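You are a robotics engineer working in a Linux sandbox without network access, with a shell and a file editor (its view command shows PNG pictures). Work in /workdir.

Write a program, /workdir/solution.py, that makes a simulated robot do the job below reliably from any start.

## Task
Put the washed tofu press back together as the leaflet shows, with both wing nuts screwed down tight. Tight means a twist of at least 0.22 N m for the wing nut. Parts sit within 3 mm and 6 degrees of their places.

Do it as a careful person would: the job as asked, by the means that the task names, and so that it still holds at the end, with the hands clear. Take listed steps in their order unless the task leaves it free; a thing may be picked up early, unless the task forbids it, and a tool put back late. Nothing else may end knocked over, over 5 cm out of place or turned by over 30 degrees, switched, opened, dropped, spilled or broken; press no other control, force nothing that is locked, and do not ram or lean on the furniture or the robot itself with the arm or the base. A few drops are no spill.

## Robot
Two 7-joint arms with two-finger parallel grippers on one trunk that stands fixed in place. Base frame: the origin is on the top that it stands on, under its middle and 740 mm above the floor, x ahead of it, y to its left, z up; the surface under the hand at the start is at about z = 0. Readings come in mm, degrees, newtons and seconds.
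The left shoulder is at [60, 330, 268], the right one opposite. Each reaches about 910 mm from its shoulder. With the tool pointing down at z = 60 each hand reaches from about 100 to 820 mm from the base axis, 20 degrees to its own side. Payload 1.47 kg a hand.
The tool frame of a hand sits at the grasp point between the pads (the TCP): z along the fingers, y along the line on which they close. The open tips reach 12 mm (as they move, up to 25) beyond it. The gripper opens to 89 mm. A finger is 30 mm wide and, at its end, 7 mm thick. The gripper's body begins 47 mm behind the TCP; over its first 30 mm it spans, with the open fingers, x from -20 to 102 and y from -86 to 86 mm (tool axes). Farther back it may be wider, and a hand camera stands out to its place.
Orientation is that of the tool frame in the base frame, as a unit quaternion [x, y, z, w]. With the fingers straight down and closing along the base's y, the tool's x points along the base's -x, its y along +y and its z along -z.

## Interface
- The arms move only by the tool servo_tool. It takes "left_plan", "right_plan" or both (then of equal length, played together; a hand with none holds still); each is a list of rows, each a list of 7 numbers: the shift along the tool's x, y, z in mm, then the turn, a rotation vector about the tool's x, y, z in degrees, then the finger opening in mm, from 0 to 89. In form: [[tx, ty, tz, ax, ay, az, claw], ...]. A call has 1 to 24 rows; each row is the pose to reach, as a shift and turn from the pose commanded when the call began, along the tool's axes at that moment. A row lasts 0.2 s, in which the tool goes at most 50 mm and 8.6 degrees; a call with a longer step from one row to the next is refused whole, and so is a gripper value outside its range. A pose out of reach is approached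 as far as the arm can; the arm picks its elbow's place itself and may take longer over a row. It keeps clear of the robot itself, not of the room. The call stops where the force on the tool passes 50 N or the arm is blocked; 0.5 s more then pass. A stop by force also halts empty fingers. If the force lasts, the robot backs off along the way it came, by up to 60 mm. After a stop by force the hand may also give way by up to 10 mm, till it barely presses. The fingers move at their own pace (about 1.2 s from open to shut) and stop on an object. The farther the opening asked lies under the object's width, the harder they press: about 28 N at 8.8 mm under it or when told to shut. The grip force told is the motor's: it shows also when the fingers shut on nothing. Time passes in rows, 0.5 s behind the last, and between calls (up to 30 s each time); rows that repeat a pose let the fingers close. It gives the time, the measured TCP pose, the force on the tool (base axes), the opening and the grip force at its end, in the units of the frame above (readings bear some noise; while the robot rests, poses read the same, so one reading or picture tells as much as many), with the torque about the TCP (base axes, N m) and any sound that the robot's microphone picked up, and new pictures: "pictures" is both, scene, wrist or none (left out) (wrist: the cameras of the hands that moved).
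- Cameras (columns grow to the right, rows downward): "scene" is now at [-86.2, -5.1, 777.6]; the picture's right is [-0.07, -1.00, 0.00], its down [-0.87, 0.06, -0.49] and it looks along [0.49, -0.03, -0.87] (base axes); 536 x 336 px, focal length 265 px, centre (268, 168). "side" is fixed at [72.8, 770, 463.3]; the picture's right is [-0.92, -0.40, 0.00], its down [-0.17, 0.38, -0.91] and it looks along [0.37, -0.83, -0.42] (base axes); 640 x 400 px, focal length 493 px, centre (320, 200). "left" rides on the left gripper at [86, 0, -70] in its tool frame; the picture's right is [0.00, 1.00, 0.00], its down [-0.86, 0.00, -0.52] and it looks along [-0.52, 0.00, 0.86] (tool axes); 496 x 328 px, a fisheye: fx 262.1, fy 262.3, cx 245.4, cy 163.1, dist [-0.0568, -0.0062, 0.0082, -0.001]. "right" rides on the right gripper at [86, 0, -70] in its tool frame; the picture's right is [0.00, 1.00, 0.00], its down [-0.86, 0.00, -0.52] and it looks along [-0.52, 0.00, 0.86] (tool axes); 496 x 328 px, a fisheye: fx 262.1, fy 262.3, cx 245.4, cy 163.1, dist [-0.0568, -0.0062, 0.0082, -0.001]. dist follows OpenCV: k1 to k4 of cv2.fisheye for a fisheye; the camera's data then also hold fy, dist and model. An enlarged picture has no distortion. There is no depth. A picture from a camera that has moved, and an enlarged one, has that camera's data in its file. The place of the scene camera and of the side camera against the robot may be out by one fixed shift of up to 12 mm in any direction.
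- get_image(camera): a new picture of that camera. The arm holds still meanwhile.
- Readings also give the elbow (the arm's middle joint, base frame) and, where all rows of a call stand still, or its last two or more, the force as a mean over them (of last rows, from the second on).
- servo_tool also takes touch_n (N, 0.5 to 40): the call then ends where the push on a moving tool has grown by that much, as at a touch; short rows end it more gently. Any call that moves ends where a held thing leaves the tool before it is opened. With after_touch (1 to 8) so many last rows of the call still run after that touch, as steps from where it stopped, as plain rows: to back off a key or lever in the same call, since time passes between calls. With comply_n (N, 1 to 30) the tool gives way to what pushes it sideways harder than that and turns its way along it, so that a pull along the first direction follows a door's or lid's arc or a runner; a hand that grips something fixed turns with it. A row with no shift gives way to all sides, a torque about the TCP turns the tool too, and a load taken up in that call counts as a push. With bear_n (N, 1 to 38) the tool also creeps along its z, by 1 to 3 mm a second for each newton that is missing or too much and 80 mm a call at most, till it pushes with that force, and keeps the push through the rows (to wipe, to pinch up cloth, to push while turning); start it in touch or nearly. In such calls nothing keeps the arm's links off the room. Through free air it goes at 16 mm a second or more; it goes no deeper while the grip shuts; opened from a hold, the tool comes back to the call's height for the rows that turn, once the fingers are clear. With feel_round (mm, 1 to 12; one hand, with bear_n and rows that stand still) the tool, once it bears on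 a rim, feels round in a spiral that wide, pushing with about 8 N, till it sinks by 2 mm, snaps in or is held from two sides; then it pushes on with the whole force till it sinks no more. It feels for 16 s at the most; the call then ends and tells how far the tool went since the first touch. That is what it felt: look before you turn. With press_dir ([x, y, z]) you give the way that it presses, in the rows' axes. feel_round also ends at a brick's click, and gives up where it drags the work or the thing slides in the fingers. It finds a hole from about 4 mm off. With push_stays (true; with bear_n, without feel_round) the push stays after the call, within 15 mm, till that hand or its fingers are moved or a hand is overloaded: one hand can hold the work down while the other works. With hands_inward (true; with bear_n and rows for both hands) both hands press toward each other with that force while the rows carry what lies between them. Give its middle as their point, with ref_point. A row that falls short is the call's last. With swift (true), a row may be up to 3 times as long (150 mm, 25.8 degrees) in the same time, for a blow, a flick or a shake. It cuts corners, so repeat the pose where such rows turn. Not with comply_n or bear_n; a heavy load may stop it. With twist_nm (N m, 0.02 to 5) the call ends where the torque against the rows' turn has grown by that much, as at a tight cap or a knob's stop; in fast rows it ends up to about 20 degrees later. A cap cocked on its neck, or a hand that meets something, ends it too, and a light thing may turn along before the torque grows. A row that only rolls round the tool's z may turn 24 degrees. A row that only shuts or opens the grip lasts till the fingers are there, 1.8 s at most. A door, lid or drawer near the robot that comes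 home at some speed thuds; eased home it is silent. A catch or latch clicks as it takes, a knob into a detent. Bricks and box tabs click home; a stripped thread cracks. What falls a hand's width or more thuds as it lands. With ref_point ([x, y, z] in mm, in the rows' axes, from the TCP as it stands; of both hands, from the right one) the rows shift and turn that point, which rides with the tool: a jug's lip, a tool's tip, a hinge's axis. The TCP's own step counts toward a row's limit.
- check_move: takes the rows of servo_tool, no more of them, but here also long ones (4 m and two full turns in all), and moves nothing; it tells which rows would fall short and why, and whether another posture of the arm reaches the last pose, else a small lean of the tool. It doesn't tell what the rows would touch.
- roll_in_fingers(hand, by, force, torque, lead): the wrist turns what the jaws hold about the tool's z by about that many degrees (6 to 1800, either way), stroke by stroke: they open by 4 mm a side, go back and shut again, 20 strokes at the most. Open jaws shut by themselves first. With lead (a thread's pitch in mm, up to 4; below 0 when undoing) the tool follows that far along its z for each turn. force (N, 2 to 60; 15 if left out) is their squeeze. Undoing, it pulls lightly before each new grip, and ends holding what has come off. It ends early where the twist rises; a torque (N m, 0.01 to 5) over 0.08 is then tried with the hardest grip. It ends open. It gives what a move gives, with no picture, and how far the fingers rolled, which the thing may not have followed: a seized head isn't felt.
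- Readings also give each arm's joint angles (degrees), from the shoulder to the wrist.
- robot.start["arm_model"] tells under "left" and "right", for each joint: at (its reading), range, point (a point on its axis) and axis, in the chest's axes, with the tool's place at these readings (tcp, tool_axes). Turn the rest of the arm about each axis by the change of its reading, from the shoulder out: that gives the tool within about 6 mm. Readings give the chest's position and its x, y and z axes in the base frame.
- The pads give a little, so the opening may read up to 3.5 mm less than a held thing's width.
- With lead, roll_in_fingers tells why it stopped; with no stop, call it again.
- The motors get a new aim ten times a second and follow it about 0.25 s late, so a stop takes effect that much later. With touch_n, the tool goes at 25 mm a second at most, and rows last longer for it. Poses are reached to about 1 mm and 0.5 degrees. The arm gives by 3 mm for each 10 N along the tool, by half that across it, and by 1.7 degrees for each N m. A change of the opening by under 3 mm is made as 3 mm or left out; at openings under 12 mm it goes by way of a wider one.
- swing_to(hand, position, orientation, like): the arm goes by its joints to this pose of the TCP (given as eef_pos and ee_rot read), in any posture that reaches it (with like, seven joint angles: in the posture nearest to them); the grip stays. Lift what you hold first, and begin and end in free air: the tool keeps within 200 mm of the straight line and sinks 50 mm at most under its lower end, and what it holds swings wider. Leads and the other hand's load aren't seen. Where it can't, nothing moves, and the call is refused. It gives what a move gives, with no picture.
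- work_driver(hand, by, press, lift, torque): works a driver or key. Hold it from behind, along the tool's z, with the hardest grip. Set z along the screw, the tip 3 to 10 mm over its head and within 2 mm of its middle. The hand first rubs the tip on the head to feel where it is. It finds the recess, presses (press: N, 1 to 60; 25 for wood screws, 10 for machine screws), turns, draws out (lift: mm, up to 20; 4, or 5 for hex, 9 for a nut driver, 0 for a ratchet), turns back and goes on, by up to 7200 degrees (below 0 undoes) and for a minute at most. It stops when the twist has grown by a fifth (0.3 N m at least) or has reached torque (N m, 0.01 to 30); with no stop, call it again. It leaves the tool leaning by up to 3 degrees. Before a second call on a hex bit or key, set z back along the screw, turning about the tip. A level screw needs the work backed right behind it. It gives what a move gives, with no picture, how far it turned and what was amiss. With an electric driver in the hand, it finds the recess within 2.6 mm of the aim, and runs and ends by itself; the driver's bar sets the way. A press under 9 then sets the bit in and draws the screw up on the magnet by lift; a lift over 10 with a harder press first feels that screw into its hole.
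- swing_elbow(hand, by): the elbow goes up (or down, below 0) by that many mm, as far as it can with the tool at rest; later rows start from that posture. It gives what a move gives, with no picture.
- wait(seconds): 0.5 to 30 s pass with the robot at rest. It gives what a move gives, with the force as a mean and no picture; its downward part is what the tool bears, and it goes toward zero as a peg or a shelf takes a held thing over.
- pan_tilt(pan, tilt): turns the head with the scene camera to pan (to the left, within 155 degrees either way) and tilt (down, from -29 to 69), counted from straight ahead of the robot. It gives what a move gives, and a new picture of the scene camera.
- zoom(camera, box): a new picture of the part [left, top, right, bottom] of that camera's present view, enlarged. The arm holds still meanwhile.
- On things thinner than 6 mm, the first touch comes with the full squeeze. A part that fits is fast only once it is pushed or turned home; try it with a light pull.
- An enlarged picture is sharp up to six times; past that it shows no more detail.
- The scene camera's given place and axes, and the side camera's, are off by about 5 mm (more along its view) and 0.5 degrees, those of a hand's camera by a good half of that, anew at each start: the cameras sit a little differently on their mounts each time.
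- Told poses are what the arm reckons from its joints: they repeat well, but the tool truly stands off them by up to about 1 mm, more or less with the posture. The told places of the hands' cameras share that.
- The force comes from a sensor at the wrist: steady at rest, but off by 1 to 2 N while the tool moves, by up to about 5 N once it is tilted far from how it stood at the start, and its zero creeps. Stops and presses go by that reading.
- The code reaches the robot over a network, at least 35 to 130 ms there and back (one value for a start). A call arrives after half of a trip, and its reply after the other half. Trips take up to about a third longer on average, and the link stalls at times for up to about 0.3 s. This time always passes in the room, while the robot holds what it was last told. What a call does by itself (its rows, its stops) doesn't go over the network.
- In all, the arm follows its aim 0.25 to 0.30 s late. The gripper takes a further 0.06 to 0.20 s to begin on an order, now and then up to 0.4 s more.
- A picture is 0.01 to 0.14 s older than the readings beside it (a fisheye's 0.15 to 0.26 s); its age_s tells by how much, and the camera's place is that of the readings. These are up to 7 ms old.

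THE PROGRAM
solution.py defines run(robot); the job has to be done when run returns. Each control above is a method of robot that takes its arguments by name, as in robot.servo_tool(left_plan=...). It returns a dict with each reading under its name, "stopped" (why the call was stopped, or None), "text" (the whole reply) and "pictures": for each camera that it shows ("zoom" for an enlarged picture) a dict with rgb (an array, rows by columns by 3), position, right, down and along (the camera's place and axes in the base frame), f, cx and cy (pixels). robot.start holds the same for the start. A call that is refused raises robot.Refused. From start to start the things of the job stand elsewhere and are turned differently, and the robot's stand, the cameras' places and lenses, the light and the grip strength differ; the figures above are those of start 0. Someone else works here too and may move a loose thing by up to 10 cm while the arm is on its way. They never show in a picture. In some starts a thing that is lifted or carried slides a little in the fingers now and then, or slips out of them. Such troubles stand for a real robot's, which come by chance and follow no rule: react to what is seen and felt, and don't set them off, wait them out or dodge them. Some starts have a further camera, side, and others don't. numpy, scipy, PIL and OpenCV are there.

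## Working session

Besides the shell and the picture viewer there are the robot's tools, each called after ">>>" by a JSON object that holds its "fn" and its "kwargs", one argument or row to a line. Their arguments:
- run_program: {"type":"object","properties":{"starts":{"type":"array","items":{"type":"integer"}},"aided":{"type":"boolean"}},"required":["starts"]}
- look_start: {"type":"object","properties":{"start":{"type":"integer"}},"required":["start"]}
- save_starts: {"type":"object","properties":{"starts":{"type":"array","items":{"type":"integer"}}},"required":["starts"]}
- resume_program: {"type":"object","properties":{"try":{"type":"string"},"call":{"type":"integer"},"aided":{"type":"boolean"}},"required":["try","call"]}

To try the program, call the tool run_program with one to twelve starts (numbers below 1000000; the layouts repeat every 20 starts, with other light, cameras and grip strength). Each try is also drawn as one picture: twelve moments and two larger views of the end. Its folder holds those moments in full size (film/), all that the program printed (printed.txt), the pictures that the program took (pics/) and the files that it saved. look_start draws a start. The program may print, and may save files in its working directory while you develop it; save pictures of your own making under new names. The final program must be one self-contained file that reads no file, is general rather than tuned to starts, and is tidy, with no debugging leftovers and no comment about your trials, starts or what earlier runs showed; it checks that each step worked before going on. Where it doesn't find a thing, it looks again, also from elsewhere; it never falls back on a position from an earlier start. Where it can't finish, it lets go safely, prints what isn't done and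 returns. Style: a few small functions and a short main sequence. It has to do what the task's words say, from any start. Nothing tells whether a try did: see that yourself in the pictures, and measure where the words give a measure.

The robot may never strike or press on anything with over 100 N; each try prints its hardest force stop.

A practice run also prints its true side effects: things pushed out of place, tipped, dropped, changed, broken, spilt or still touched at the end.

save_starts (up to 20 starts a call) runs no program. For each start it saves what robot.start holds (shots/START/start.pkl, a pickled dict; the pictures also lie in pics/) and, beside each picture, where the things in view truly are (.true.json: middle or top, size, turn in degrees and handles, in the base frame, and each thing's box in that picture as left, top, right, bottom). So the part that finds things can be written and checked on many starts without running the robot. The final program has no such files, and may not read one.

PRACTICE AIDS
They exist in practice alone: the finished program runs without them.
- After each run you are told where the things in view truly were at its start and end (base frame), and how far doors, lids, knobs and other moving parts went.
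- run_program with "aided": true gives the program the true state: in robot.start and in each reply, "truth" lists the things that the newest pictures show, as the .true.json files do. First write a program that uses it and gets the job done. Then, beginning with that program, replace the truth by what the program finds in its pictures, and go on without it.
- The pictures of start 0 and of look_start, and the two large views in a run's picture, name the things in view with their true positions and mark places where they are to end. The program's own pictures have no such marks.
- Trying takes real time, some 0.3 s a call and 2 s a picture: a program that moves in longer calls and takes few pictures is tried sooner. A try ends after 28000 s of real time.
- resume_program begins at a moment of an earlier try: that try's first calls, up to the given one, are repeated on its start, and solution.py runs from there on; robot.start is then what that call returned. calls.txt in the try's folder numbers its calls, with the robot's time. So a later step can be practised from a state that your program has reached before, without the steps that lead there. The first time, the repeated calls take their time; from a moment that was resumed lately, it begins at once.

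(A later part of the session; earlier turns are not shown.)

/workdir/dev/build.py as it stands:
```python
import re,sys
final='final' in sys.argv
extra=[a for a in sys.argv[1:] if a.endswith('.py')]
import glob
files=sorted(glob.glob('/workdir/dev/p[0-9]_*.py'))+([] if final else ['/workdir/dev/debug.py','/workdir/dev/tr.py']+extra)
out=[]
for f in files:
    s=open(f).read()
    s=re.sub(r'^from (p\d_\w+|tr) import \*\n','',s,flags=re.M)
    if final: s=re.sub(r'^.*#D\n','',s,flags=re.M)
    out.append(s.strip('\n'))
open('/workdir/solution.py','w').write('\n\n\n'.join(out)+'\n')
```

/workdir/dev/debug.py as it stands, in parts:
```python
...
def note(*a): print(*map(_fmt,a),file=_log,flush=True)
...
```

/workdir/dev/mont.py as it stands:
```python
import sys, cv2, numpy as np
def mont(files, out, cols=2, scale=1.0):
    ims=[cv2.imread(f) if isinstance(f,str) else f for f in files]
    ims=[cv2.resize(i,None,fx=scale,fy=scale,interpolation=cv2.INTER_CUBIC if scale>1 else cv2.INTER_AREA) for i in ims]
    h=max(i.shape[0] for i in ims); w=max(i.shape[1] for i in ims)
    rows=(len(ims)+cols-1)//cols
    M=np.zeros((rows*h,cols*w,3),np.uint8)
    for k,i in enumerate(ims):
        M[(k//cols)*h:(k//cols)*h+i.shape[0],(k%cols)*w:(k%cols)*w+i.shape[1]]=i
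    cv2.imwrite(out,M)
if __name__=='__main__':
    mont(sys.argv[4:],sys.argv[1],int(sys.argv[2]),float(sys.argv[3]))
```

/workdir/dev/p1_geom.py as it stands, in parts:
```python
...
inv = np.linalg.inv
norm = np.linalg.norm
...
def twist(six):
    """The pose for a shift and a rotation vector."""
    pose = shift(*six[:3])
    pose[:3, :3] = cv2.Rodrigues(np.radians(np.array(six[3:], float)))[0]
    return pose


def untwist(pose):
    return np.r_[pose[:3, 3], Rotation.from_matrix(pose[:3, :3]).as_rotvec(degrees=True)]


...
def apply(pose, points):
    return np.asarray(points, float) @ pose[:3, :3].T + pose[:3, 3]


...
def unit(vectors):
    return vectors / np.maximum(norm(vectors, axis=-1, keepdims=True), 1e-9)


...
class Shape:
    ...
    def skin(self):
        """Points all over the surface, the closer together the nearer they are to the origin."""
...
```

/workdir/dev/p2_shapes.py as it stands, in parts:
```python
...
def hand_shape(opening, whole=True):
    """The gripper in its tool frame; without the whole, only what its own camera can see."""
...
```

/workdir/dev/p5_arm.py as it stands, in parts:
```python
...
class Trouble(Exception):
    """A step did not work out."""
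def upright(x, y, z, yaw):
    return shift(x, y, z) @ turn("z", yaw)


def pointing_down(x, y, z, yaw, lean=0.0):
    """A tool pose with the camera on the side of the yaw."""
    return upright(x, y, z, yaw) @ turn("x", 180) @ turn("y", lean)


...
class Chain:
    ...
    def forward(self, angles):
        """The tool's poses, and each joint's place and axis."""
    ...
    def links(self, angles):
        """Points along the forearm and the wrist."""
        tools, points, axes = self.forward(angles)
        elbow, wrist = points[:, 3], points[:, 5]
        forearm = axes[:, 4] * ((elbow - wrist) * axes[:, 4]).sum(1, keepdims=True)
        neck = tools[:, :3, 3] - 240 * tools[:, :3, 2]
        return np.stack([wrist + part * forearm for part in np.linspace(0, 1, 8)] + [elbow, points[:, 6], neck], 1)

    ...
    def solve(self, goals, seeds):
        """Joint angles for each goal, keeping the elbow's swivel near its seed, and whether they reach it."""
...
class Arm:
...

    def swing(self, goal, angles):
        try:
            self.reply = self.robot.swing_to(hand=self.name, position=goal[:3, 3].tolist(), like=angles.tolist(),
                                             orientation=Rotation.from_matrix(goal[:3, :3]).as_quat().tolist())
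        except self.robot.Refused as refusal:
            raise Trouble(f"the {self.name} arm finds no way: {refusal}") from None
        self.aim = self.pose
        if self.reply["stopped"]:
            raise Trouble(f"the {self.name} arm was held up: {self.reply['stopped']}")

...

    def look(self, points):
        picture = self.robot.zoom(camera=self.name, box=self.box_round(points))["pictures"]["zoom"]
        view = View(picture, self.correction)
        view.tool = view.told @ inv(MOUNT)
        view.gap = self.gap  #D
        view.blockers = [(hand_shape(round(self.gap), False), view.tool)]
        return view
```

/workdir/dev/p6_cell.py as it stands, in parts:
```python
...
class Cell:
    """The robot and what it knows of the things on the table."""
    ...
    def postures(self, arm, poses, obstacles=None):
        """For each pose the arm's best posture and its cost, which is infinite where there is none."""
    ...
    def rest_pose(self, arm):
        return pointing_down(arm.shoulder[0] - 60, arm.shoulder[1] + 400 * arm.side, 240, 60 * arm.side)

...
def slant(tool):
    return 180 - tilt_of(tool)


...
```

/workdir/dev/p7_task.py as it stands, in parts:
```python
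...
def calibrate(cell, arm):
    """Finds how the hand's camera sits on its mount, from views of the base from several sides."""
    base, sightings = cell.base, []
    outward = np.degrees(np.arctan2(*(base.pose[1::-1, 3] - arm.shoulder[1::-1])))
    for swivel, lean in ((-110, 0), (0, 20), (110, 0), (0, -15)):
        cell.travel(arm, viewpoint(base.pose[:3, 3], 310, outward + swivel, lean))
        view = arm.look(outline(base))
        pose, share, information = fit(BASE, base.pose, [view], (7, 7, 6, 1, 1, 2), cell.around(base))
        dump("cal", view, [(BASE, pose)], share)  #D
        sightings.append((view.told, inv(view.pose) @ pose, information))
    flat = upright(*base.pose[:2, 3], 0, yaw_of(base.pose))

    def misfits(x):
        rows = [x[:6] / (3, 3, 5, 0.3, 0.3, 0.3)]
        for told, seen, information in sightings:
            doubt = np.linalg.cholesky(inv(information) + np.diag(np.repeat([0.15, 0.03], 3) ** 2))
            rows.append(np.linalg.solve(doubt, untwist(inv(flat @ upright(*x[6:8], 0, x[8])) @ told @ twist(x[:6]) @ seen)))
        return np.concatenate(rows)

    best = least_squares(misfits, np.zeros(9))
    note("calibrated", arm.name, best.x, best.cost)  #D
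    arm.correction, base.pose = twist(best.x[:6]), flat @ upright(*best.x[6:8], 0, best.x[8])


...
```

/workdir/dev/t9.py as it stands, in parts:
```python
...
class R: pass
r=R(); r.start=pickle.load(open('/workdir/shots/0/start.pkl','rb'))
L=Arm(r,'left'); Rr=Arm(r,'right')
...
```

>>> {"fn": "run_program", "kwargs": {
  "starts": [0],
  "aided": true
}}

```text
start 0: the program crashed; ended at 78 s after 58 calls; force stops 0; side effects: tp floor is still touched; picture: runs/011_start0/film.png
truly, at the start (base frame, mm): tofu press base middle [351.0, -34.0, 68.0], turned 34.0 degrees; slotted floor middle [187.0, 252.0, 11.0], turned 85.0 degrees; long side wall middle [363.0, 275.0, 38.0], turned -92.0 degrees; short end wall middle [292.0, -261.0, 36.0], turned 0.0 degrees; long side wall middle [443.0, 272.0, 38.0], turned -92.0 degrees; short end wall middle [292.0, -326.0, 36.0], turned 0.0 degrees; pressing lid middle [382.0, -452.0, 41.0], turned -103.0 degrees; cross bar middle [484.0, -462.0, 20.0], turned 77.0 degrees; wing nut middle [172.0, 116.0, 9.0], turned 171.0 degrees; wing nut middle [246.0, -458.0, 17.0], turned 178.0 degrees; tofu press leaflet middle [622.0, -40.0, 133.0], turned -90.0 degrees; second tofu press board middle [357.0, -357.0, 9.0], turned -90.0 degrees; first tofu press board middle [348.0, 276.0, 9.0], turned -92.0 degrees
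truly, at the end (base frame, mm): tofu press base middle [351.0, -34.0, 68.0], turned 34.0 degrees; slotted floor middle [186.0, 253.0, 181.0], turned 85.0 degrees; long side wall middle [363.0, 275.0, 38.0], turned -92.0 degrees; short end wall middle [292.0, -261.0, 36.0], turned 0.0 degrees; long side wall middle [443.0, 272.0, 38.0], turned -92.0 degrees; short end wall middle [292.0, -326.0, 36.0], turned 0.0 degrees; pressing lid middle [382.0, -452.0, 41.0], turned -103.0 degrees; cross bar middle [484.0, -462.0, 20.0], turned 77.0 degrees; wing nut middle [172.0, 116.0, 9.0], turned 171.0 degrees; wing nut middle [246.0, -458.0, 17.0], turned 178.0 degrees; first tofu press board middle [348.0, 276.0, 9.0], turned -92.0 degrees
Traceback (most recent call last):
  File "solution.py", line 1000, in run
    insert(cell, plan.arm, inv(cell.base.pose) @ plan.target, entry, plan.grasp.width)
    ~~~~~~^^^^^^^^^^^^^^^^^^^^^^^^^^^^^^^^^^^^^^^^^^^^^^^^^^^^^^^^^^^^^^^^^^^^^^^^^^^^
  File "solution.py", line 967, in insert
    cell.travel(arm, raised(base.pose @ seat @ inv(arm.hold), entry + 30))
    ~~~~~~~~~~~^^^^^^^^^^^^^^^^^^^^^^^^^^^^^^^^^^^^^^^^^^^^^^^^^^^^^^^^^^^
  File "solution.py", line 779, in travel
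    self.hop(arm, goal, angles)
    ~~~~~~~~^^^^^^^^^^^^^^^^^^^
  File "solution.py", line 763, in hop
    return arm.swing(ends[1], postures[1])
           ~~~~~~~~~^^^^^^^^^^^^^^^^^^^^^^
  File "solution.py", line 632, in swing
    raise Trouble(f"the {self.name} arm finds no way: {refusal}") from None
<run_path>.Trouble: the left arm finds no way: it found no way there; nothing moved
```

```bash
cat $(ls -d /workdir/runs/* | tail -1)/log.txt
```

```text
#1 cal 0.95
#2 cal 0.94
#3 cal 0.97
#4 cal 0.97
calibrated left [0.40 -0.60 8.98 0.14 -0.19 0.40 -0.35 0.48 0.10] 37.61
#5 cal 0.92
#6 cal 0.95
#7 cal 0.90
#8 cal 0.93
calibrated right [2.44 -1.34 2.83 0.06 -0.12 -0.03 -0.14 -1.72 0.38] 10.95
plan slotted floor left 14.09 [21 0.00 26 0.00 180 0.00] [-21 -9.93 37 166 -165 -23 87]
refused the left arm finds no way: it found no way there; nothing moved
plan slotted floor left 15.38 [21 0.00 26 0.00 180 0.00] [60 -8.88 -30 165 168 -23 126]
refused the left arm has no free way
plan slotted floor left 15.32 [7.00 0.00 26 180 0.00 0.00] [66 -7.86 -32 164 169 -23 -50]
refused the left arm finds no way: it found no way there; nothing moved
plan slotted floor left 15.74 [7.00 0.00 26 180 0.00 0.00] [-5.68 -7.65 30 164 -170 -23 -80]
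refused the left arm finds no way: it found no way there; nothing moved
plan slotted floor left 17.23 [-28 0.00 26 180 0.00 0.00] [88 -4.97 -44 161 171 -23 -42]
#9 locate 0.94 [0.23 -0.88 0.96 -9.89 -0.48 -0.03]
plan slotted floor left 13.50 [-21 0.00 26 180 0.00 0.00] [102 -15.48 -28 174 134 -23 23]
down None [-0.48 -0.77 -0.44 0.08 -0.12 -0.16]
gap 58.00 [-0.20 -0.10 0.10] [25]
lifted 58.00 [0.00 -0.20 -0.20]
```

```bash
cd /workdir/dev; cat > t11.py <<'E'
import pickle
from p6_cell import *
np.set_printoptions(suppress=True,linewidth=200,precision=0)
class R: pass
r=R(); r.start=pickle.load(open('/workdir/shots/0/start.pkl','rb'))
c=Cell(r); L=c.arms[0]; ch=L.chain
q0=c.postures(L,[c.rest_pose(L)])[0][0]
def up(q,h):
    P=ch.forward(np.array([q],float))[0]; P[0,2,3]+=h
    return ch.solve(P,np.array([q],float))[0][0]
def rep(a,b):
    P=ch.forward(np.linspace(a,b,30))[0]; p=P[:,:3,3]; d=unit(p[-1]-p[0]); off=p-p[0]; off-=np.outer(off@d,d)
    print(a,b,'dev',norm(off,axis=1).max().round(),'sink',(min(p[0,2],p[-1,2])-p[:,2].min()).round(),'min r',norm(p[:,:2]-L.shoulder[:2],axis=1).min().round(),'slant',max(slant(x) for x in P).round())
for q in ([-21,-9.93,37,166,-165,-23,87],[66,-7.86,-32,164,169,-23,-50],[-5.68,-7.65,30,164,-170,-23,-80],[88,-4.97,-44,161,171,-23,-42]):
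    rep(q0,up(q,150))
rep(up([102,-15.48,-28,174,134,-23,23],170),c.postures(L,[pointing_down(351,-34,200,34)])[0][0])
E
python3 t11.py; cut -c1-150 ../runs/011_start0/calls.txt | sed -n '28,60p' | tr '\n' ';'
```

```text
[-98. -13.  -0. 128.  -0.  64. -39.] [ -29.  -43.   30.  157. -158.  -64.   69.] dev 406.0 sink 0.0 min r 137.0 slant 65.0
[-98. -13.  -0. 128.  -0.  64. -39.] [ 75. -39. -27. 155. 161. -62. -32.] dev 425.0 sink 0.0 min r 148.0 slant 63.0
[-98. -13.  -0. 128.  -0.  64. -39.] [ -14.  -38.   26.  155. -162.  -61.  -97.] dev 421.0 sink 0.0 min r 147.0 slant 63.0
[-98. -13.  -0. 128.  -0.  64. -39.] [ 96. -38. -34. 153. 157. -62. -16.] dev 451.0 sink 0.0 min r 162.0 slant 64.0
[106. -49. -26. 158. 149. -70.   4.] [ 52.   1.  -0. 121.   0.  58.  85.] dev 192.0 sink 0.0 min r 157.0 slant 66.0
28 40.2 s swing_to;29 40.3 s check_move;30 41.2 s servo_tool;31 41.4 s zoom;32 44.4 s swing_to;33 44.5 s check_move;34 45.4 s servo_tool;35 45.5 s zoom;36 48.0 s servo_tool;37 51.7 s swing_to;38 55.7 s swing_to;39 62.2 s swing_to;40 62.4 s check_move;41 63.6 s servo_tool;42 63.8 s check_move;43 65.5 s servo_tool;44 65.6 s zoom;45 66.4 s check_move;46 67.5 s servo_tool;47 67.7 s check_move;48 69.1 s servo_tool;49 70.0 s servo_tool;50 72.1 s servo_tool;51 73.6 s servo_tool;52 74.9 s servo_tool;53 76.0 s servo_tool;54 77.4 s servo_tool;
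```

```bash
cd /workdir/dev; python3 - <<'E'
s=open('p5_arm.py').read()
s=s.replace('''    def swing(self, goal, angles):
        try:
''','''    def swing(self, goal, angles):
        """Goes by the joints; where the robot refuses, the way is taken in halves."""
        try:
''').replace('''            raise Trouble(f"the {self.name} arm finds no way: {refusal}") from None
''','''            note("swing refused", self.angles, angles)  #D
            if np.abs(angles - self.angles)[:6].max() < 25:
                raise Trouble(f"the {self.name} arm finds no way: {refusal}") from None
            middle = (self.angles + angles) / 2
            self.swing(self.chain.forward(middle[None])[0][0], middle)
            self.swing(goal, angles)
''')
s=s.replace('''    def look(self, points):
''','''    def look(self, points):
        self.reply = self.robot.wait(seconds=0.5)
''')
open('p5_arm.py','w').write(s)
s=open('p7_task.py').read()
s=s.replace('''best.x, best.cost)  #D''','''best.x, best.cost, *[untwist(inv(flat @ upright(*best.x[6:8], 0, best.x[8])) @ told @ twist(best.x[:6]) @ seen) for told, seen, _ in sightings])  #D''')
open('p7_task.py','w').write(s)
E
python3 build.py
```

```text
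(no output)
```

>>> {"fn": "run_program", "kwargs": {
  "starts": [0],
  "aided": true
}}

```text
start 0: the program crashed; ended at 254 s after 211 calls; force stops 0; side effects: tp end0 is still touched; picture: runs/012_start0/film.png
truly, at the start (base frame, mm): tofu press base middle [351.0, -34.0, 68.0], turned 34.0 degrees; slotted floor middle [187.0, 252.0, 11.0], turned 85.0 degrees; long side wall middle [363.0, 275.0, 38.0], turned -92.0 degrees; short end wall middle [292.0, -261.0, 36.0], turned 0.0 degrees; long side wall middle [443.0, 272.0, 38.0], turned -92.0 degrees; short end wall middle [292.0, -326.0, 36.0], turned 0.0 degrees; pressing lid middle [382.0, -452.0, 41.0], turned -103.0 degrees; cross bar middle [484.0, -462.0, 20.0], turned 77.0 degrees; wing nut middle [172.0, 116.0, 9.0], turned 171.0 degrees; wing nut middle [246.0, -458.0, 17.0], turned 178.0 degrees; tofu press leaflet middle [622.0, -40.0, 133.0], turned -90.0 degrees; second tofu press board middle [357.0, -357.0, 9.0], turned -90.0 degrees; first tofu press board middle [348.0, 276.0, 9.0], turned -92.0 degrees
truly, at the end (base frame, mm): tofu press base middle [351.0, -34.0, 68.0], turned 34.0 degrees; slotted floor middle [352.0, -34.0, 30.0], turned -146.0 degrees; long side wall middle [331.0, -4.0, 49.0], turned -146.0 degrees; short end wall middle [292.0, -261.0, 85.0], turned 0.0 degrees; long side wall middle [372.0, -65.0, 49.0], turned -145.0 degrees; short end wall middle [292.0, -326.0, 36.0], turned 0.0 degrees; pressing lid middle [382.0, -452.0, 41.0], turned -103.0 degrees; cross bar middle [484.0, -462.0, 20.0], turned 77.0 degrees; wing nut middle [172.0, 116.0, 9.0], turned 171.0 degrees; wing nut middle [246.0, -458.0, 17.0],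 turned 178.0 degrees; second tofu press board middle [357.0, -357.0, 9.0], turned -90.0 degrees; tofu press leaflet middle [622.0, -40.0, 133.0], turned -90.0 degrees
Traceback (most recent call last):
  File "solution.py", line 1007, in run
    insert(cell, plan.arm, inv(cell.base.pose) @ plan.target, entry, plan.grasp.width)
    ~~~~~~^^^^^^^^^^^^^^^^^^^^^^^^^^^^^^^^^^^^^^^^^^^^^^^^^^^^^^^^^^^^^^^^^^^^^^^^^^^^
  File "solution.py", line 974, in insert
    cell.travel(arm, raised(base.pose @ seat @ inv(arm.hold), entry + 30))
    ~~~~~~~~~~~^^^^^^^^^^^^^^^^^^^^^^^^^^^^^^^^^^^^^^^^^^^^^^^^^^^^^^^^^^^
  File "solution.py", line 786, in travel
    self.hop(arm, goal, angles)
    ~~~~~~~~^^^^^^^^^^^^^^^^^^^
  File "solution.py", line 774, in hop
    self.hop(arm, halt, self.postures(arm, [halt])[0][0], False)
    ~~~~~~~~^^^^^^^^^^^^^^^^^^^^^^^^^^^^^^^^^^^^^^^^^^^^^^^^^^^^
  File "solution.py", line 772, in hop
    raise Trouble(f"the {arm.name} arm has no free way")
<run_path>.Trouble: the left arm has no free way
```

```bash
cat $(ls -d /workdir/runs/* | tail -1)/log.txt
```

```text
#1 cal 0.95
#2 cal 0.95
#3 cal 0.97
#4 cal 0.97
calibrated left [-0.36 -0.55 9.05 0.19 -0.05 0.07 -0.53 0.44 0.43] 25.27 [0.22 0.15 -0.26 0.18 0.07 0.02] [-0.09 0.05 -0.06 -0.05 -0.01 -0.04] [-0.18 0.23 0.13 0.19 0.04 0.03] [0.02 -0.36 0.15 0.10 0.00 -0.04]
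#5 cal 0.92
#6 cal 0.95
#7 cal 0.91
#8 cal 0.93
calibrated right [2.52 -1.29 3.12 0.06 -0.18 0.02 -0.08 -1.58 -0.04] 14.92 [0.10 0.39 -0.34 0.08 -0.01 -0.02] [0.30 -0.27 0.29 -0.07 0.07 0.00] [-0.32 0.04 -0.03 0.05 0.10 -0.02] [-0.09 -0.00 0.17 -0.03 0.03 0.00]
plan slotted floor left 14.09 [21 0.00 26 0.00 180 0.00] [-21 -9.93 37 166 -165 -23 87]
swing refused [-94 -14.10 -4.30 121 -1.20 73 -38] [-32 -46 25 140 -162 -83 68]
swing refused [-63 -30 10.00 130 -85 -4.60 18.40] [-32 -46 25 140 -162 -83 68]
swing refused [-47 -38 17.00 136 -124 -44 43] [-32 -46 25 140 -162 -83 68]
swing refused [-40 -42 21 138 -143 -64 55] [-32 -46 25 140 -162 -83 68]
refused the left arm finds no way: it found no way there; nothing moved
plan slotted floor left 15.60 [21 0.00 26 0.00 180 0.00] [60 -8.88 -30 165 168 -23 126]
refused the left arm has no free way
plan slotted floor left 15.33 [7.00 0.00 26 180 0.00 0.00] [66 -7.86 -32 164 169 -23 -50]
swing refused [7.30 -37 0.40 138 0.20 79 7.50] [75 -39 -27 155 161 -62 -32]
swing refused [42 -38 -13.70 146 81 8.40 -12.40] [75 -39 -27 155 161 -62 -32]
swing refused [58 -39 -20 151 120 -27 -21] [75 -39 -27 155 161 -62 -32]
swing refused [66 -39 -24 153 141 -44 -27] [75 -39 -27 155 161 -62 -32]
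refused the left arm finds no way: it found no way there; nothing moved
plan slotted floor left 16.13 [7.00 0.00 26 180 0.00 0.00] [-5.68 -7.65 30 164 -170 -23 -80]
swing refused [66 -39 -24 153 141 -44 -27] [-14.27 -38 26 155 -162 -61 -97]
swing refused [27 -38 0.70 154 -10.20 -53 -63] [-14.27 -38 26 155 -162 -61 -97]
swing refused [8.30 -38 11.80 155 -86 -56 -81] [-14.27 -38 26 155 -162 -61 -97]
swing refused [-0.30 -37 16.50 155 -125 -58 -88] [-14.27 -38 26 155 -162 -61 -97]
swing refused [-4.10 -37 18.80 155 -145 -58 -91] [-14.27 -38 26 155 -162 -61 -97]
refused the left arm finds no way: it found no way there; nothing moved
plan slotted floor left 17.57 [-28 0.00 26 180 0.00 0.00] [88 -4.97 -44 161 171 -23 -42]
#9 locate 0.94 [0.40 -0.32 0.97 -9.81 -0.58 0.32]
plan slotted floor left 13.41 [-21 0.00 26 180 0.00 0.00] [102 -15.30 -28 174 135 -23 23]
down None [-0.06 -0.19 0.66 -0.08 0.01 -0.04]
gap 58.00 [-0.30 0.30 0.30] [25]
lifted 58.00 [-0.20 0.00 -0.50]
swing refused [90 -43 -18.60 156 155 -65 -8.20] [48 1.80 0.58 120 -0.02 58 -97]
swing refused [90 -43 -18.60 156 155 -65 -8.20] [69 -21 -9.01 138 78 -3.43 -52]
swing refused [79 -31 -13.40 146 118 -34 -32] [69 -21 -9.01 138 78 -3.43 -52]
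#10 hold 0.98 [-0.59 -0.01 -2.33 0.15 2.64 0.09]
#11 base 0.97 [0.31 1.77 0.05 0.14 0.20 0.03]
error [1.92 2.19 38 0.35 2.60 -0.27] [1.88 -0.67 -0.13 0.04 0.24 0.33]
#12 hold 1.00 [0.01 -0.00 0.02 0.01 -0.05 -0.01]
#13 base 0.97 [-0.03 0.24 -0.05 0.01 0.03 0.01]
error [-0.33 -0.15 15.42 0.07 0.14 0.12] [1.55 -0.27 0.45 0.10 0.08 0.19]
#14 hold 1.00 [0.00 0.01 0.01 -0.00 -0.01 0.01]
#15 base 0.98 [0.19 -0.18 0.12 0.03 0.00 -0.00]
error [0.45 0.33 16.42 0.09 0.15 0.13] [1.83 -0.75 -0.12 0.17 -0.07 0.07]
inserted stopped in row 8 (left hand): the force on the tool changed by as much as was asked; the commanded pose now lies on the row's line, as far along as the tool got [-1.24 0.37 0.30 -0.02 0.05 -0.38] [-0.40 0.40 0.10]
#16 base 0.97 [-0.40 -0.03 0.01 -0.07 -0.05 0.03]
#17 check 1.00 [-0.52 0.28 0.39 -0.16 -0.07 -0.37]
plan long wall left 2.62 [-0.00 0.00 65 180 0.00 0.00] [10.60 -13.90 -0.31 161 -0.14 33 -82]
#18 locate 0.92 [1.58 -1.61 1.80 -0.23 -1.40 -0.15]
plan long wall left 2.59 [-0.00 0.00 65 180 0.00 0.00] [10.05 -14.50 -0.35 161 2.42 33 -84]
down None [-0.66 -0.33 0.44 -0.07 0.06 -0.04]
gap 11.90 [-0.60 0.10 0.40] [26]
lifted 11.90 [-0.20 0.00 -0.60]
#19 hold 0.97 [-1.11 -0.04 -1.14 0.07 1.20 0.07]
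#20 base 0.99 [0.18 0.11 -0.06 -0.00 -0.10 0.03]
error [-0.06 0.52 34 0.16 0.90 0.15] [0.63 -0.42 0.35 0.09 0.20 -0.11]
#21 hold 0.93 [0.04 -0.00 0.08 0.00 -0.05 0.01]
#22 base 0.99 [-0.12 -0.19 -0.02 0.06 0.05 -0.07]
error [1.28 1.03 10.99 0.29 0.20 -0.29] [2.13 -1.44 0.45 0.32 0.00 0.27]
#23 hold 0.94 [0.00 -0.02 -0.03 -0.01 -0.00 0.01]
#24 base 1.00 [-0.08 0.23 0.13 0.03 0.03 -0.01]
error [0.35 -0.09 11.02 0.01 -0.17 0.23] [2.28 -1.20 0.24 0.31 0.20 0.06]
inserted stopped in row 7 (left hand): the force on the tool changed by as much as was asked; the commanded pose now lies on the row's line, as far along as the tool got [-1.05 0.29 0.33 -0.25 0.03 -0.23] [0.10 0.40 0.70]
#25 base 0.97 [-0.08 -0.31 -0.14 -0.08 -0.03 0.04]
#26 check 0.94 [0.40 0.11 1.16 0.17 -0.69 -0.33]
plan long wall left 2.33 [-0.00 0.00 65 180 0.00 0.00] [8.50 0.60 0.13 145 -0.00 34 -83]
#27 locate 0.93 [1.26 -1.72 1.24 -0.22 -1.20 -0.19]
plan long wall left 2.31 [-0.00 0.00 65 180 0.00 0.00] [8.08 0.22 0.13 146 2.16 34 -86]
down None [-0.96 -0.32 -0.22 0.16 0.02 -0.08]
gap 11.90 [-0.20 0.20 0.20] [25]
lifted 11.90 [-0.20 0.10 -0.50]
#28 hold 0.98 [-0.00 -0.09 -7.07 -0.00 0.80 0.10]
#29 base 0.98 [0.12 0.30 0.06 -0.02 0.03 0.09]
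error [1.23 -0.73 28 0.22 0.77 -0.33] [0.89 1.19 0.21 0.24 0.06 0.34]
#30 hold 0.95 [0.01 0.02 0.01 -0.00 -0.01 -0.01]
#31 base 1.00 [0.28 0.03 0.08 -0.02 0.06 -0.04]
error [-0.88 -0.23 11.13 -0.19 0.32 0.11] [0.03 1.25 -0.02 0.07 -0.22 0.26]
#32 hold 0.96 [-0.00 -0.03 -0.04 -0.00 0.02 0.00]
#33 base 1.00 [-0.65 -0.11 -0.28 -0.02 -0.01 0.04]
error [0.33 0.22 11.39 -0.02 -0.32 0.08] [0.54 0.89 -0.17 0.08 0.12 0.15]
inserted stopped in row 6 (left hand): the force on the tool changed by as much as was asked; the commanded pose now lies on the row's line, as far along as the tool got [-0.95 0.15 0.79 0.18 -0.10 0.00] [-0.30 0.40 0.70]
#34 base 0.94 [0.39 -0.02 0.23 0.06 -0.07 -0.07]
#35 check 0.97 [0.50 -0.05 1.24 -0.03 -0.68 0.09]
plan short wall left 12.31 [19.44 0.00 70 -0.00 -150 -0.00] [57 60 1.74 51 24 86 -127]
#36 locate 1.00 [-2.62 0.01 0.18 0.11 3.16 0.00]
plan short wall left 12.18 [19.44 0.00 70 -0.00 -150 -0.00] [56 64 1.71 45 26 90 -127]
down None [-0.91 0.52 -1.13 -0.21 -0.16 -0.15]
gap 11.90 [-0.30 0.00 0.50] [26]
lifted 11.90 [-0.60 -0.60 -0.80]
```

```bash
cd /workdir/dev; cat > t12.py <<'E'
import pickle
from p6_cell import *
np.set_printoptions(suppress=True,linewidth=200,precision=0)
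class R: pass
r=R(); r.start=pickle.load(open('/workdir/shots/0/start.pkl','rb'))
c=Cell(r); L=c.arms[0]; ch=L.chain
def seg(P,a,b):
    t=np.clip((P-a)@(b-a)/((b-a)@(b-a)),0,1); return norm(P-a-t[:,None]*(b-a),axis=1).min()
def rep(tag,q):
    T,p,ax=ch.forward(np.array([q],float)); T,p,ax=T[0],p[0],ax[0]
    H=apply(T,hand_shape(89).skin); H=H[hand_shape(89).skin[:,2]>-160]; hs=p[1]-105*ax[1]; lk=ch.links(np.array([q],float))[0]
    fa=lk[0],lk[7]
    print(tag,np.array(q),'tcp',T[:3,3],'hand: col %.0f hous %.0f upper %.0f fore %.0f | links: col %.0f hous %.0f upper %.0f'%(seg(H,p[0]-[0,0,268],p[0]),seg(H,p[1],hs),seg(H,hs,p[2]),seg(H,*fa),seg(lk[[0,1,2,3,9,10]],p[0]-[0,0,268],p[0]),seg(lk[[0,1,2,3,9,10]],p[1],hs),seg(lk[[0,1,2,3,9,10]],hs,p[2])))
for q in ([-40,-42,21,138,-143,-64,55],[66,-39,-24,153,141,-44,-27],[-4.1,-37,18.8,155,-145,-58,-91],[90,-43,-18.6,156,155,-65,-8],[102,-15.3,-28,174,135,-23,23],[79,-31,-13.4,146,118,-34,-32],[88,-5,-44,161,171,-23,-42]): rep('ok ',q)
for q in ([-32,-46,25,140,-162,-83,68],[75,-39,-27,155,161,-62,-32],[-14,-38,26,155,-162,-61,-97]): rep('ref',q)
E
python3 t12.py; cd ../runs/012_start0; python3 ../../dev/mont.py /workdir/tmp/a.png 4 0.8 d009.png d010.png d015.png d017.png d018.png d023.png d024.png d036.png
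```

```text
ok  [ -40  -42   21  138 -143  -64   55] tcp [323. 263. 309.] hand: col 169 hous 107 upper 107 fore 97 | links: col 265 hous 219 upper 218
ok  [ 66 -39 -24 153 141 -44 -27] tcp [320. 242. 203.] hand: col 157 hous 161 upper 245 fore 100 | links: col 217 hous 217 upper 231
ok  [  -4.  -37.   19.  155. -145.  -58.  -91.] tcp [197. 169. 198.] hand: col 107 hous 43 upper 43 fore 100 | links: col 185 hous 141 upper 141
ok  [ 90. -43. -19. 156. 155. -65.  -8.] tcp [183. 232. 202.] hand: col 80 hous 80 upper 149 fore 102 | links: col 160 hous 160 upper 222
ok  [102. -15. -28. 174. 135. -23.  23.] tcp [179. 233.  30.] hand: col 70 hous 121 upper 193 fore 101 | links: col 125 hous 125 upper 185
ok  [ 79. -31. -13. 146. 118. -34. -32.] tcp [360.  81. 292.] hand: col 254 hous 254 upper 316 fore 100 | links: col 276 hous 276 upper 237
ok  [ 88  -5 -44 161 171 -23 -42] tcp [184. 226.  31.] hand: col 90 hous 130 upper 209 fore 98 | links: col 162 hous 162 upper 224
ref [ -32  -46   25  140 -162  -83   68] tcp [192. 270. 293.] hand: col 92 hous 33 upper 33 fore 99 | links: col 226 hous 192 upper 184
ref [ 75 -39 -27 155 161 -62 -32] tcp [189. 259. 183.] hand: col 64 hous 64 upper 144 fore 100 | links: col 160 hous 160 upper 228
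ref [ -14  -38   26  155 -162  -61  -97] tcp [188. 257. 181.] hand: col 65 hous 18 upper 26 fore 100 | links: col 160 hous 123 upper 123
```

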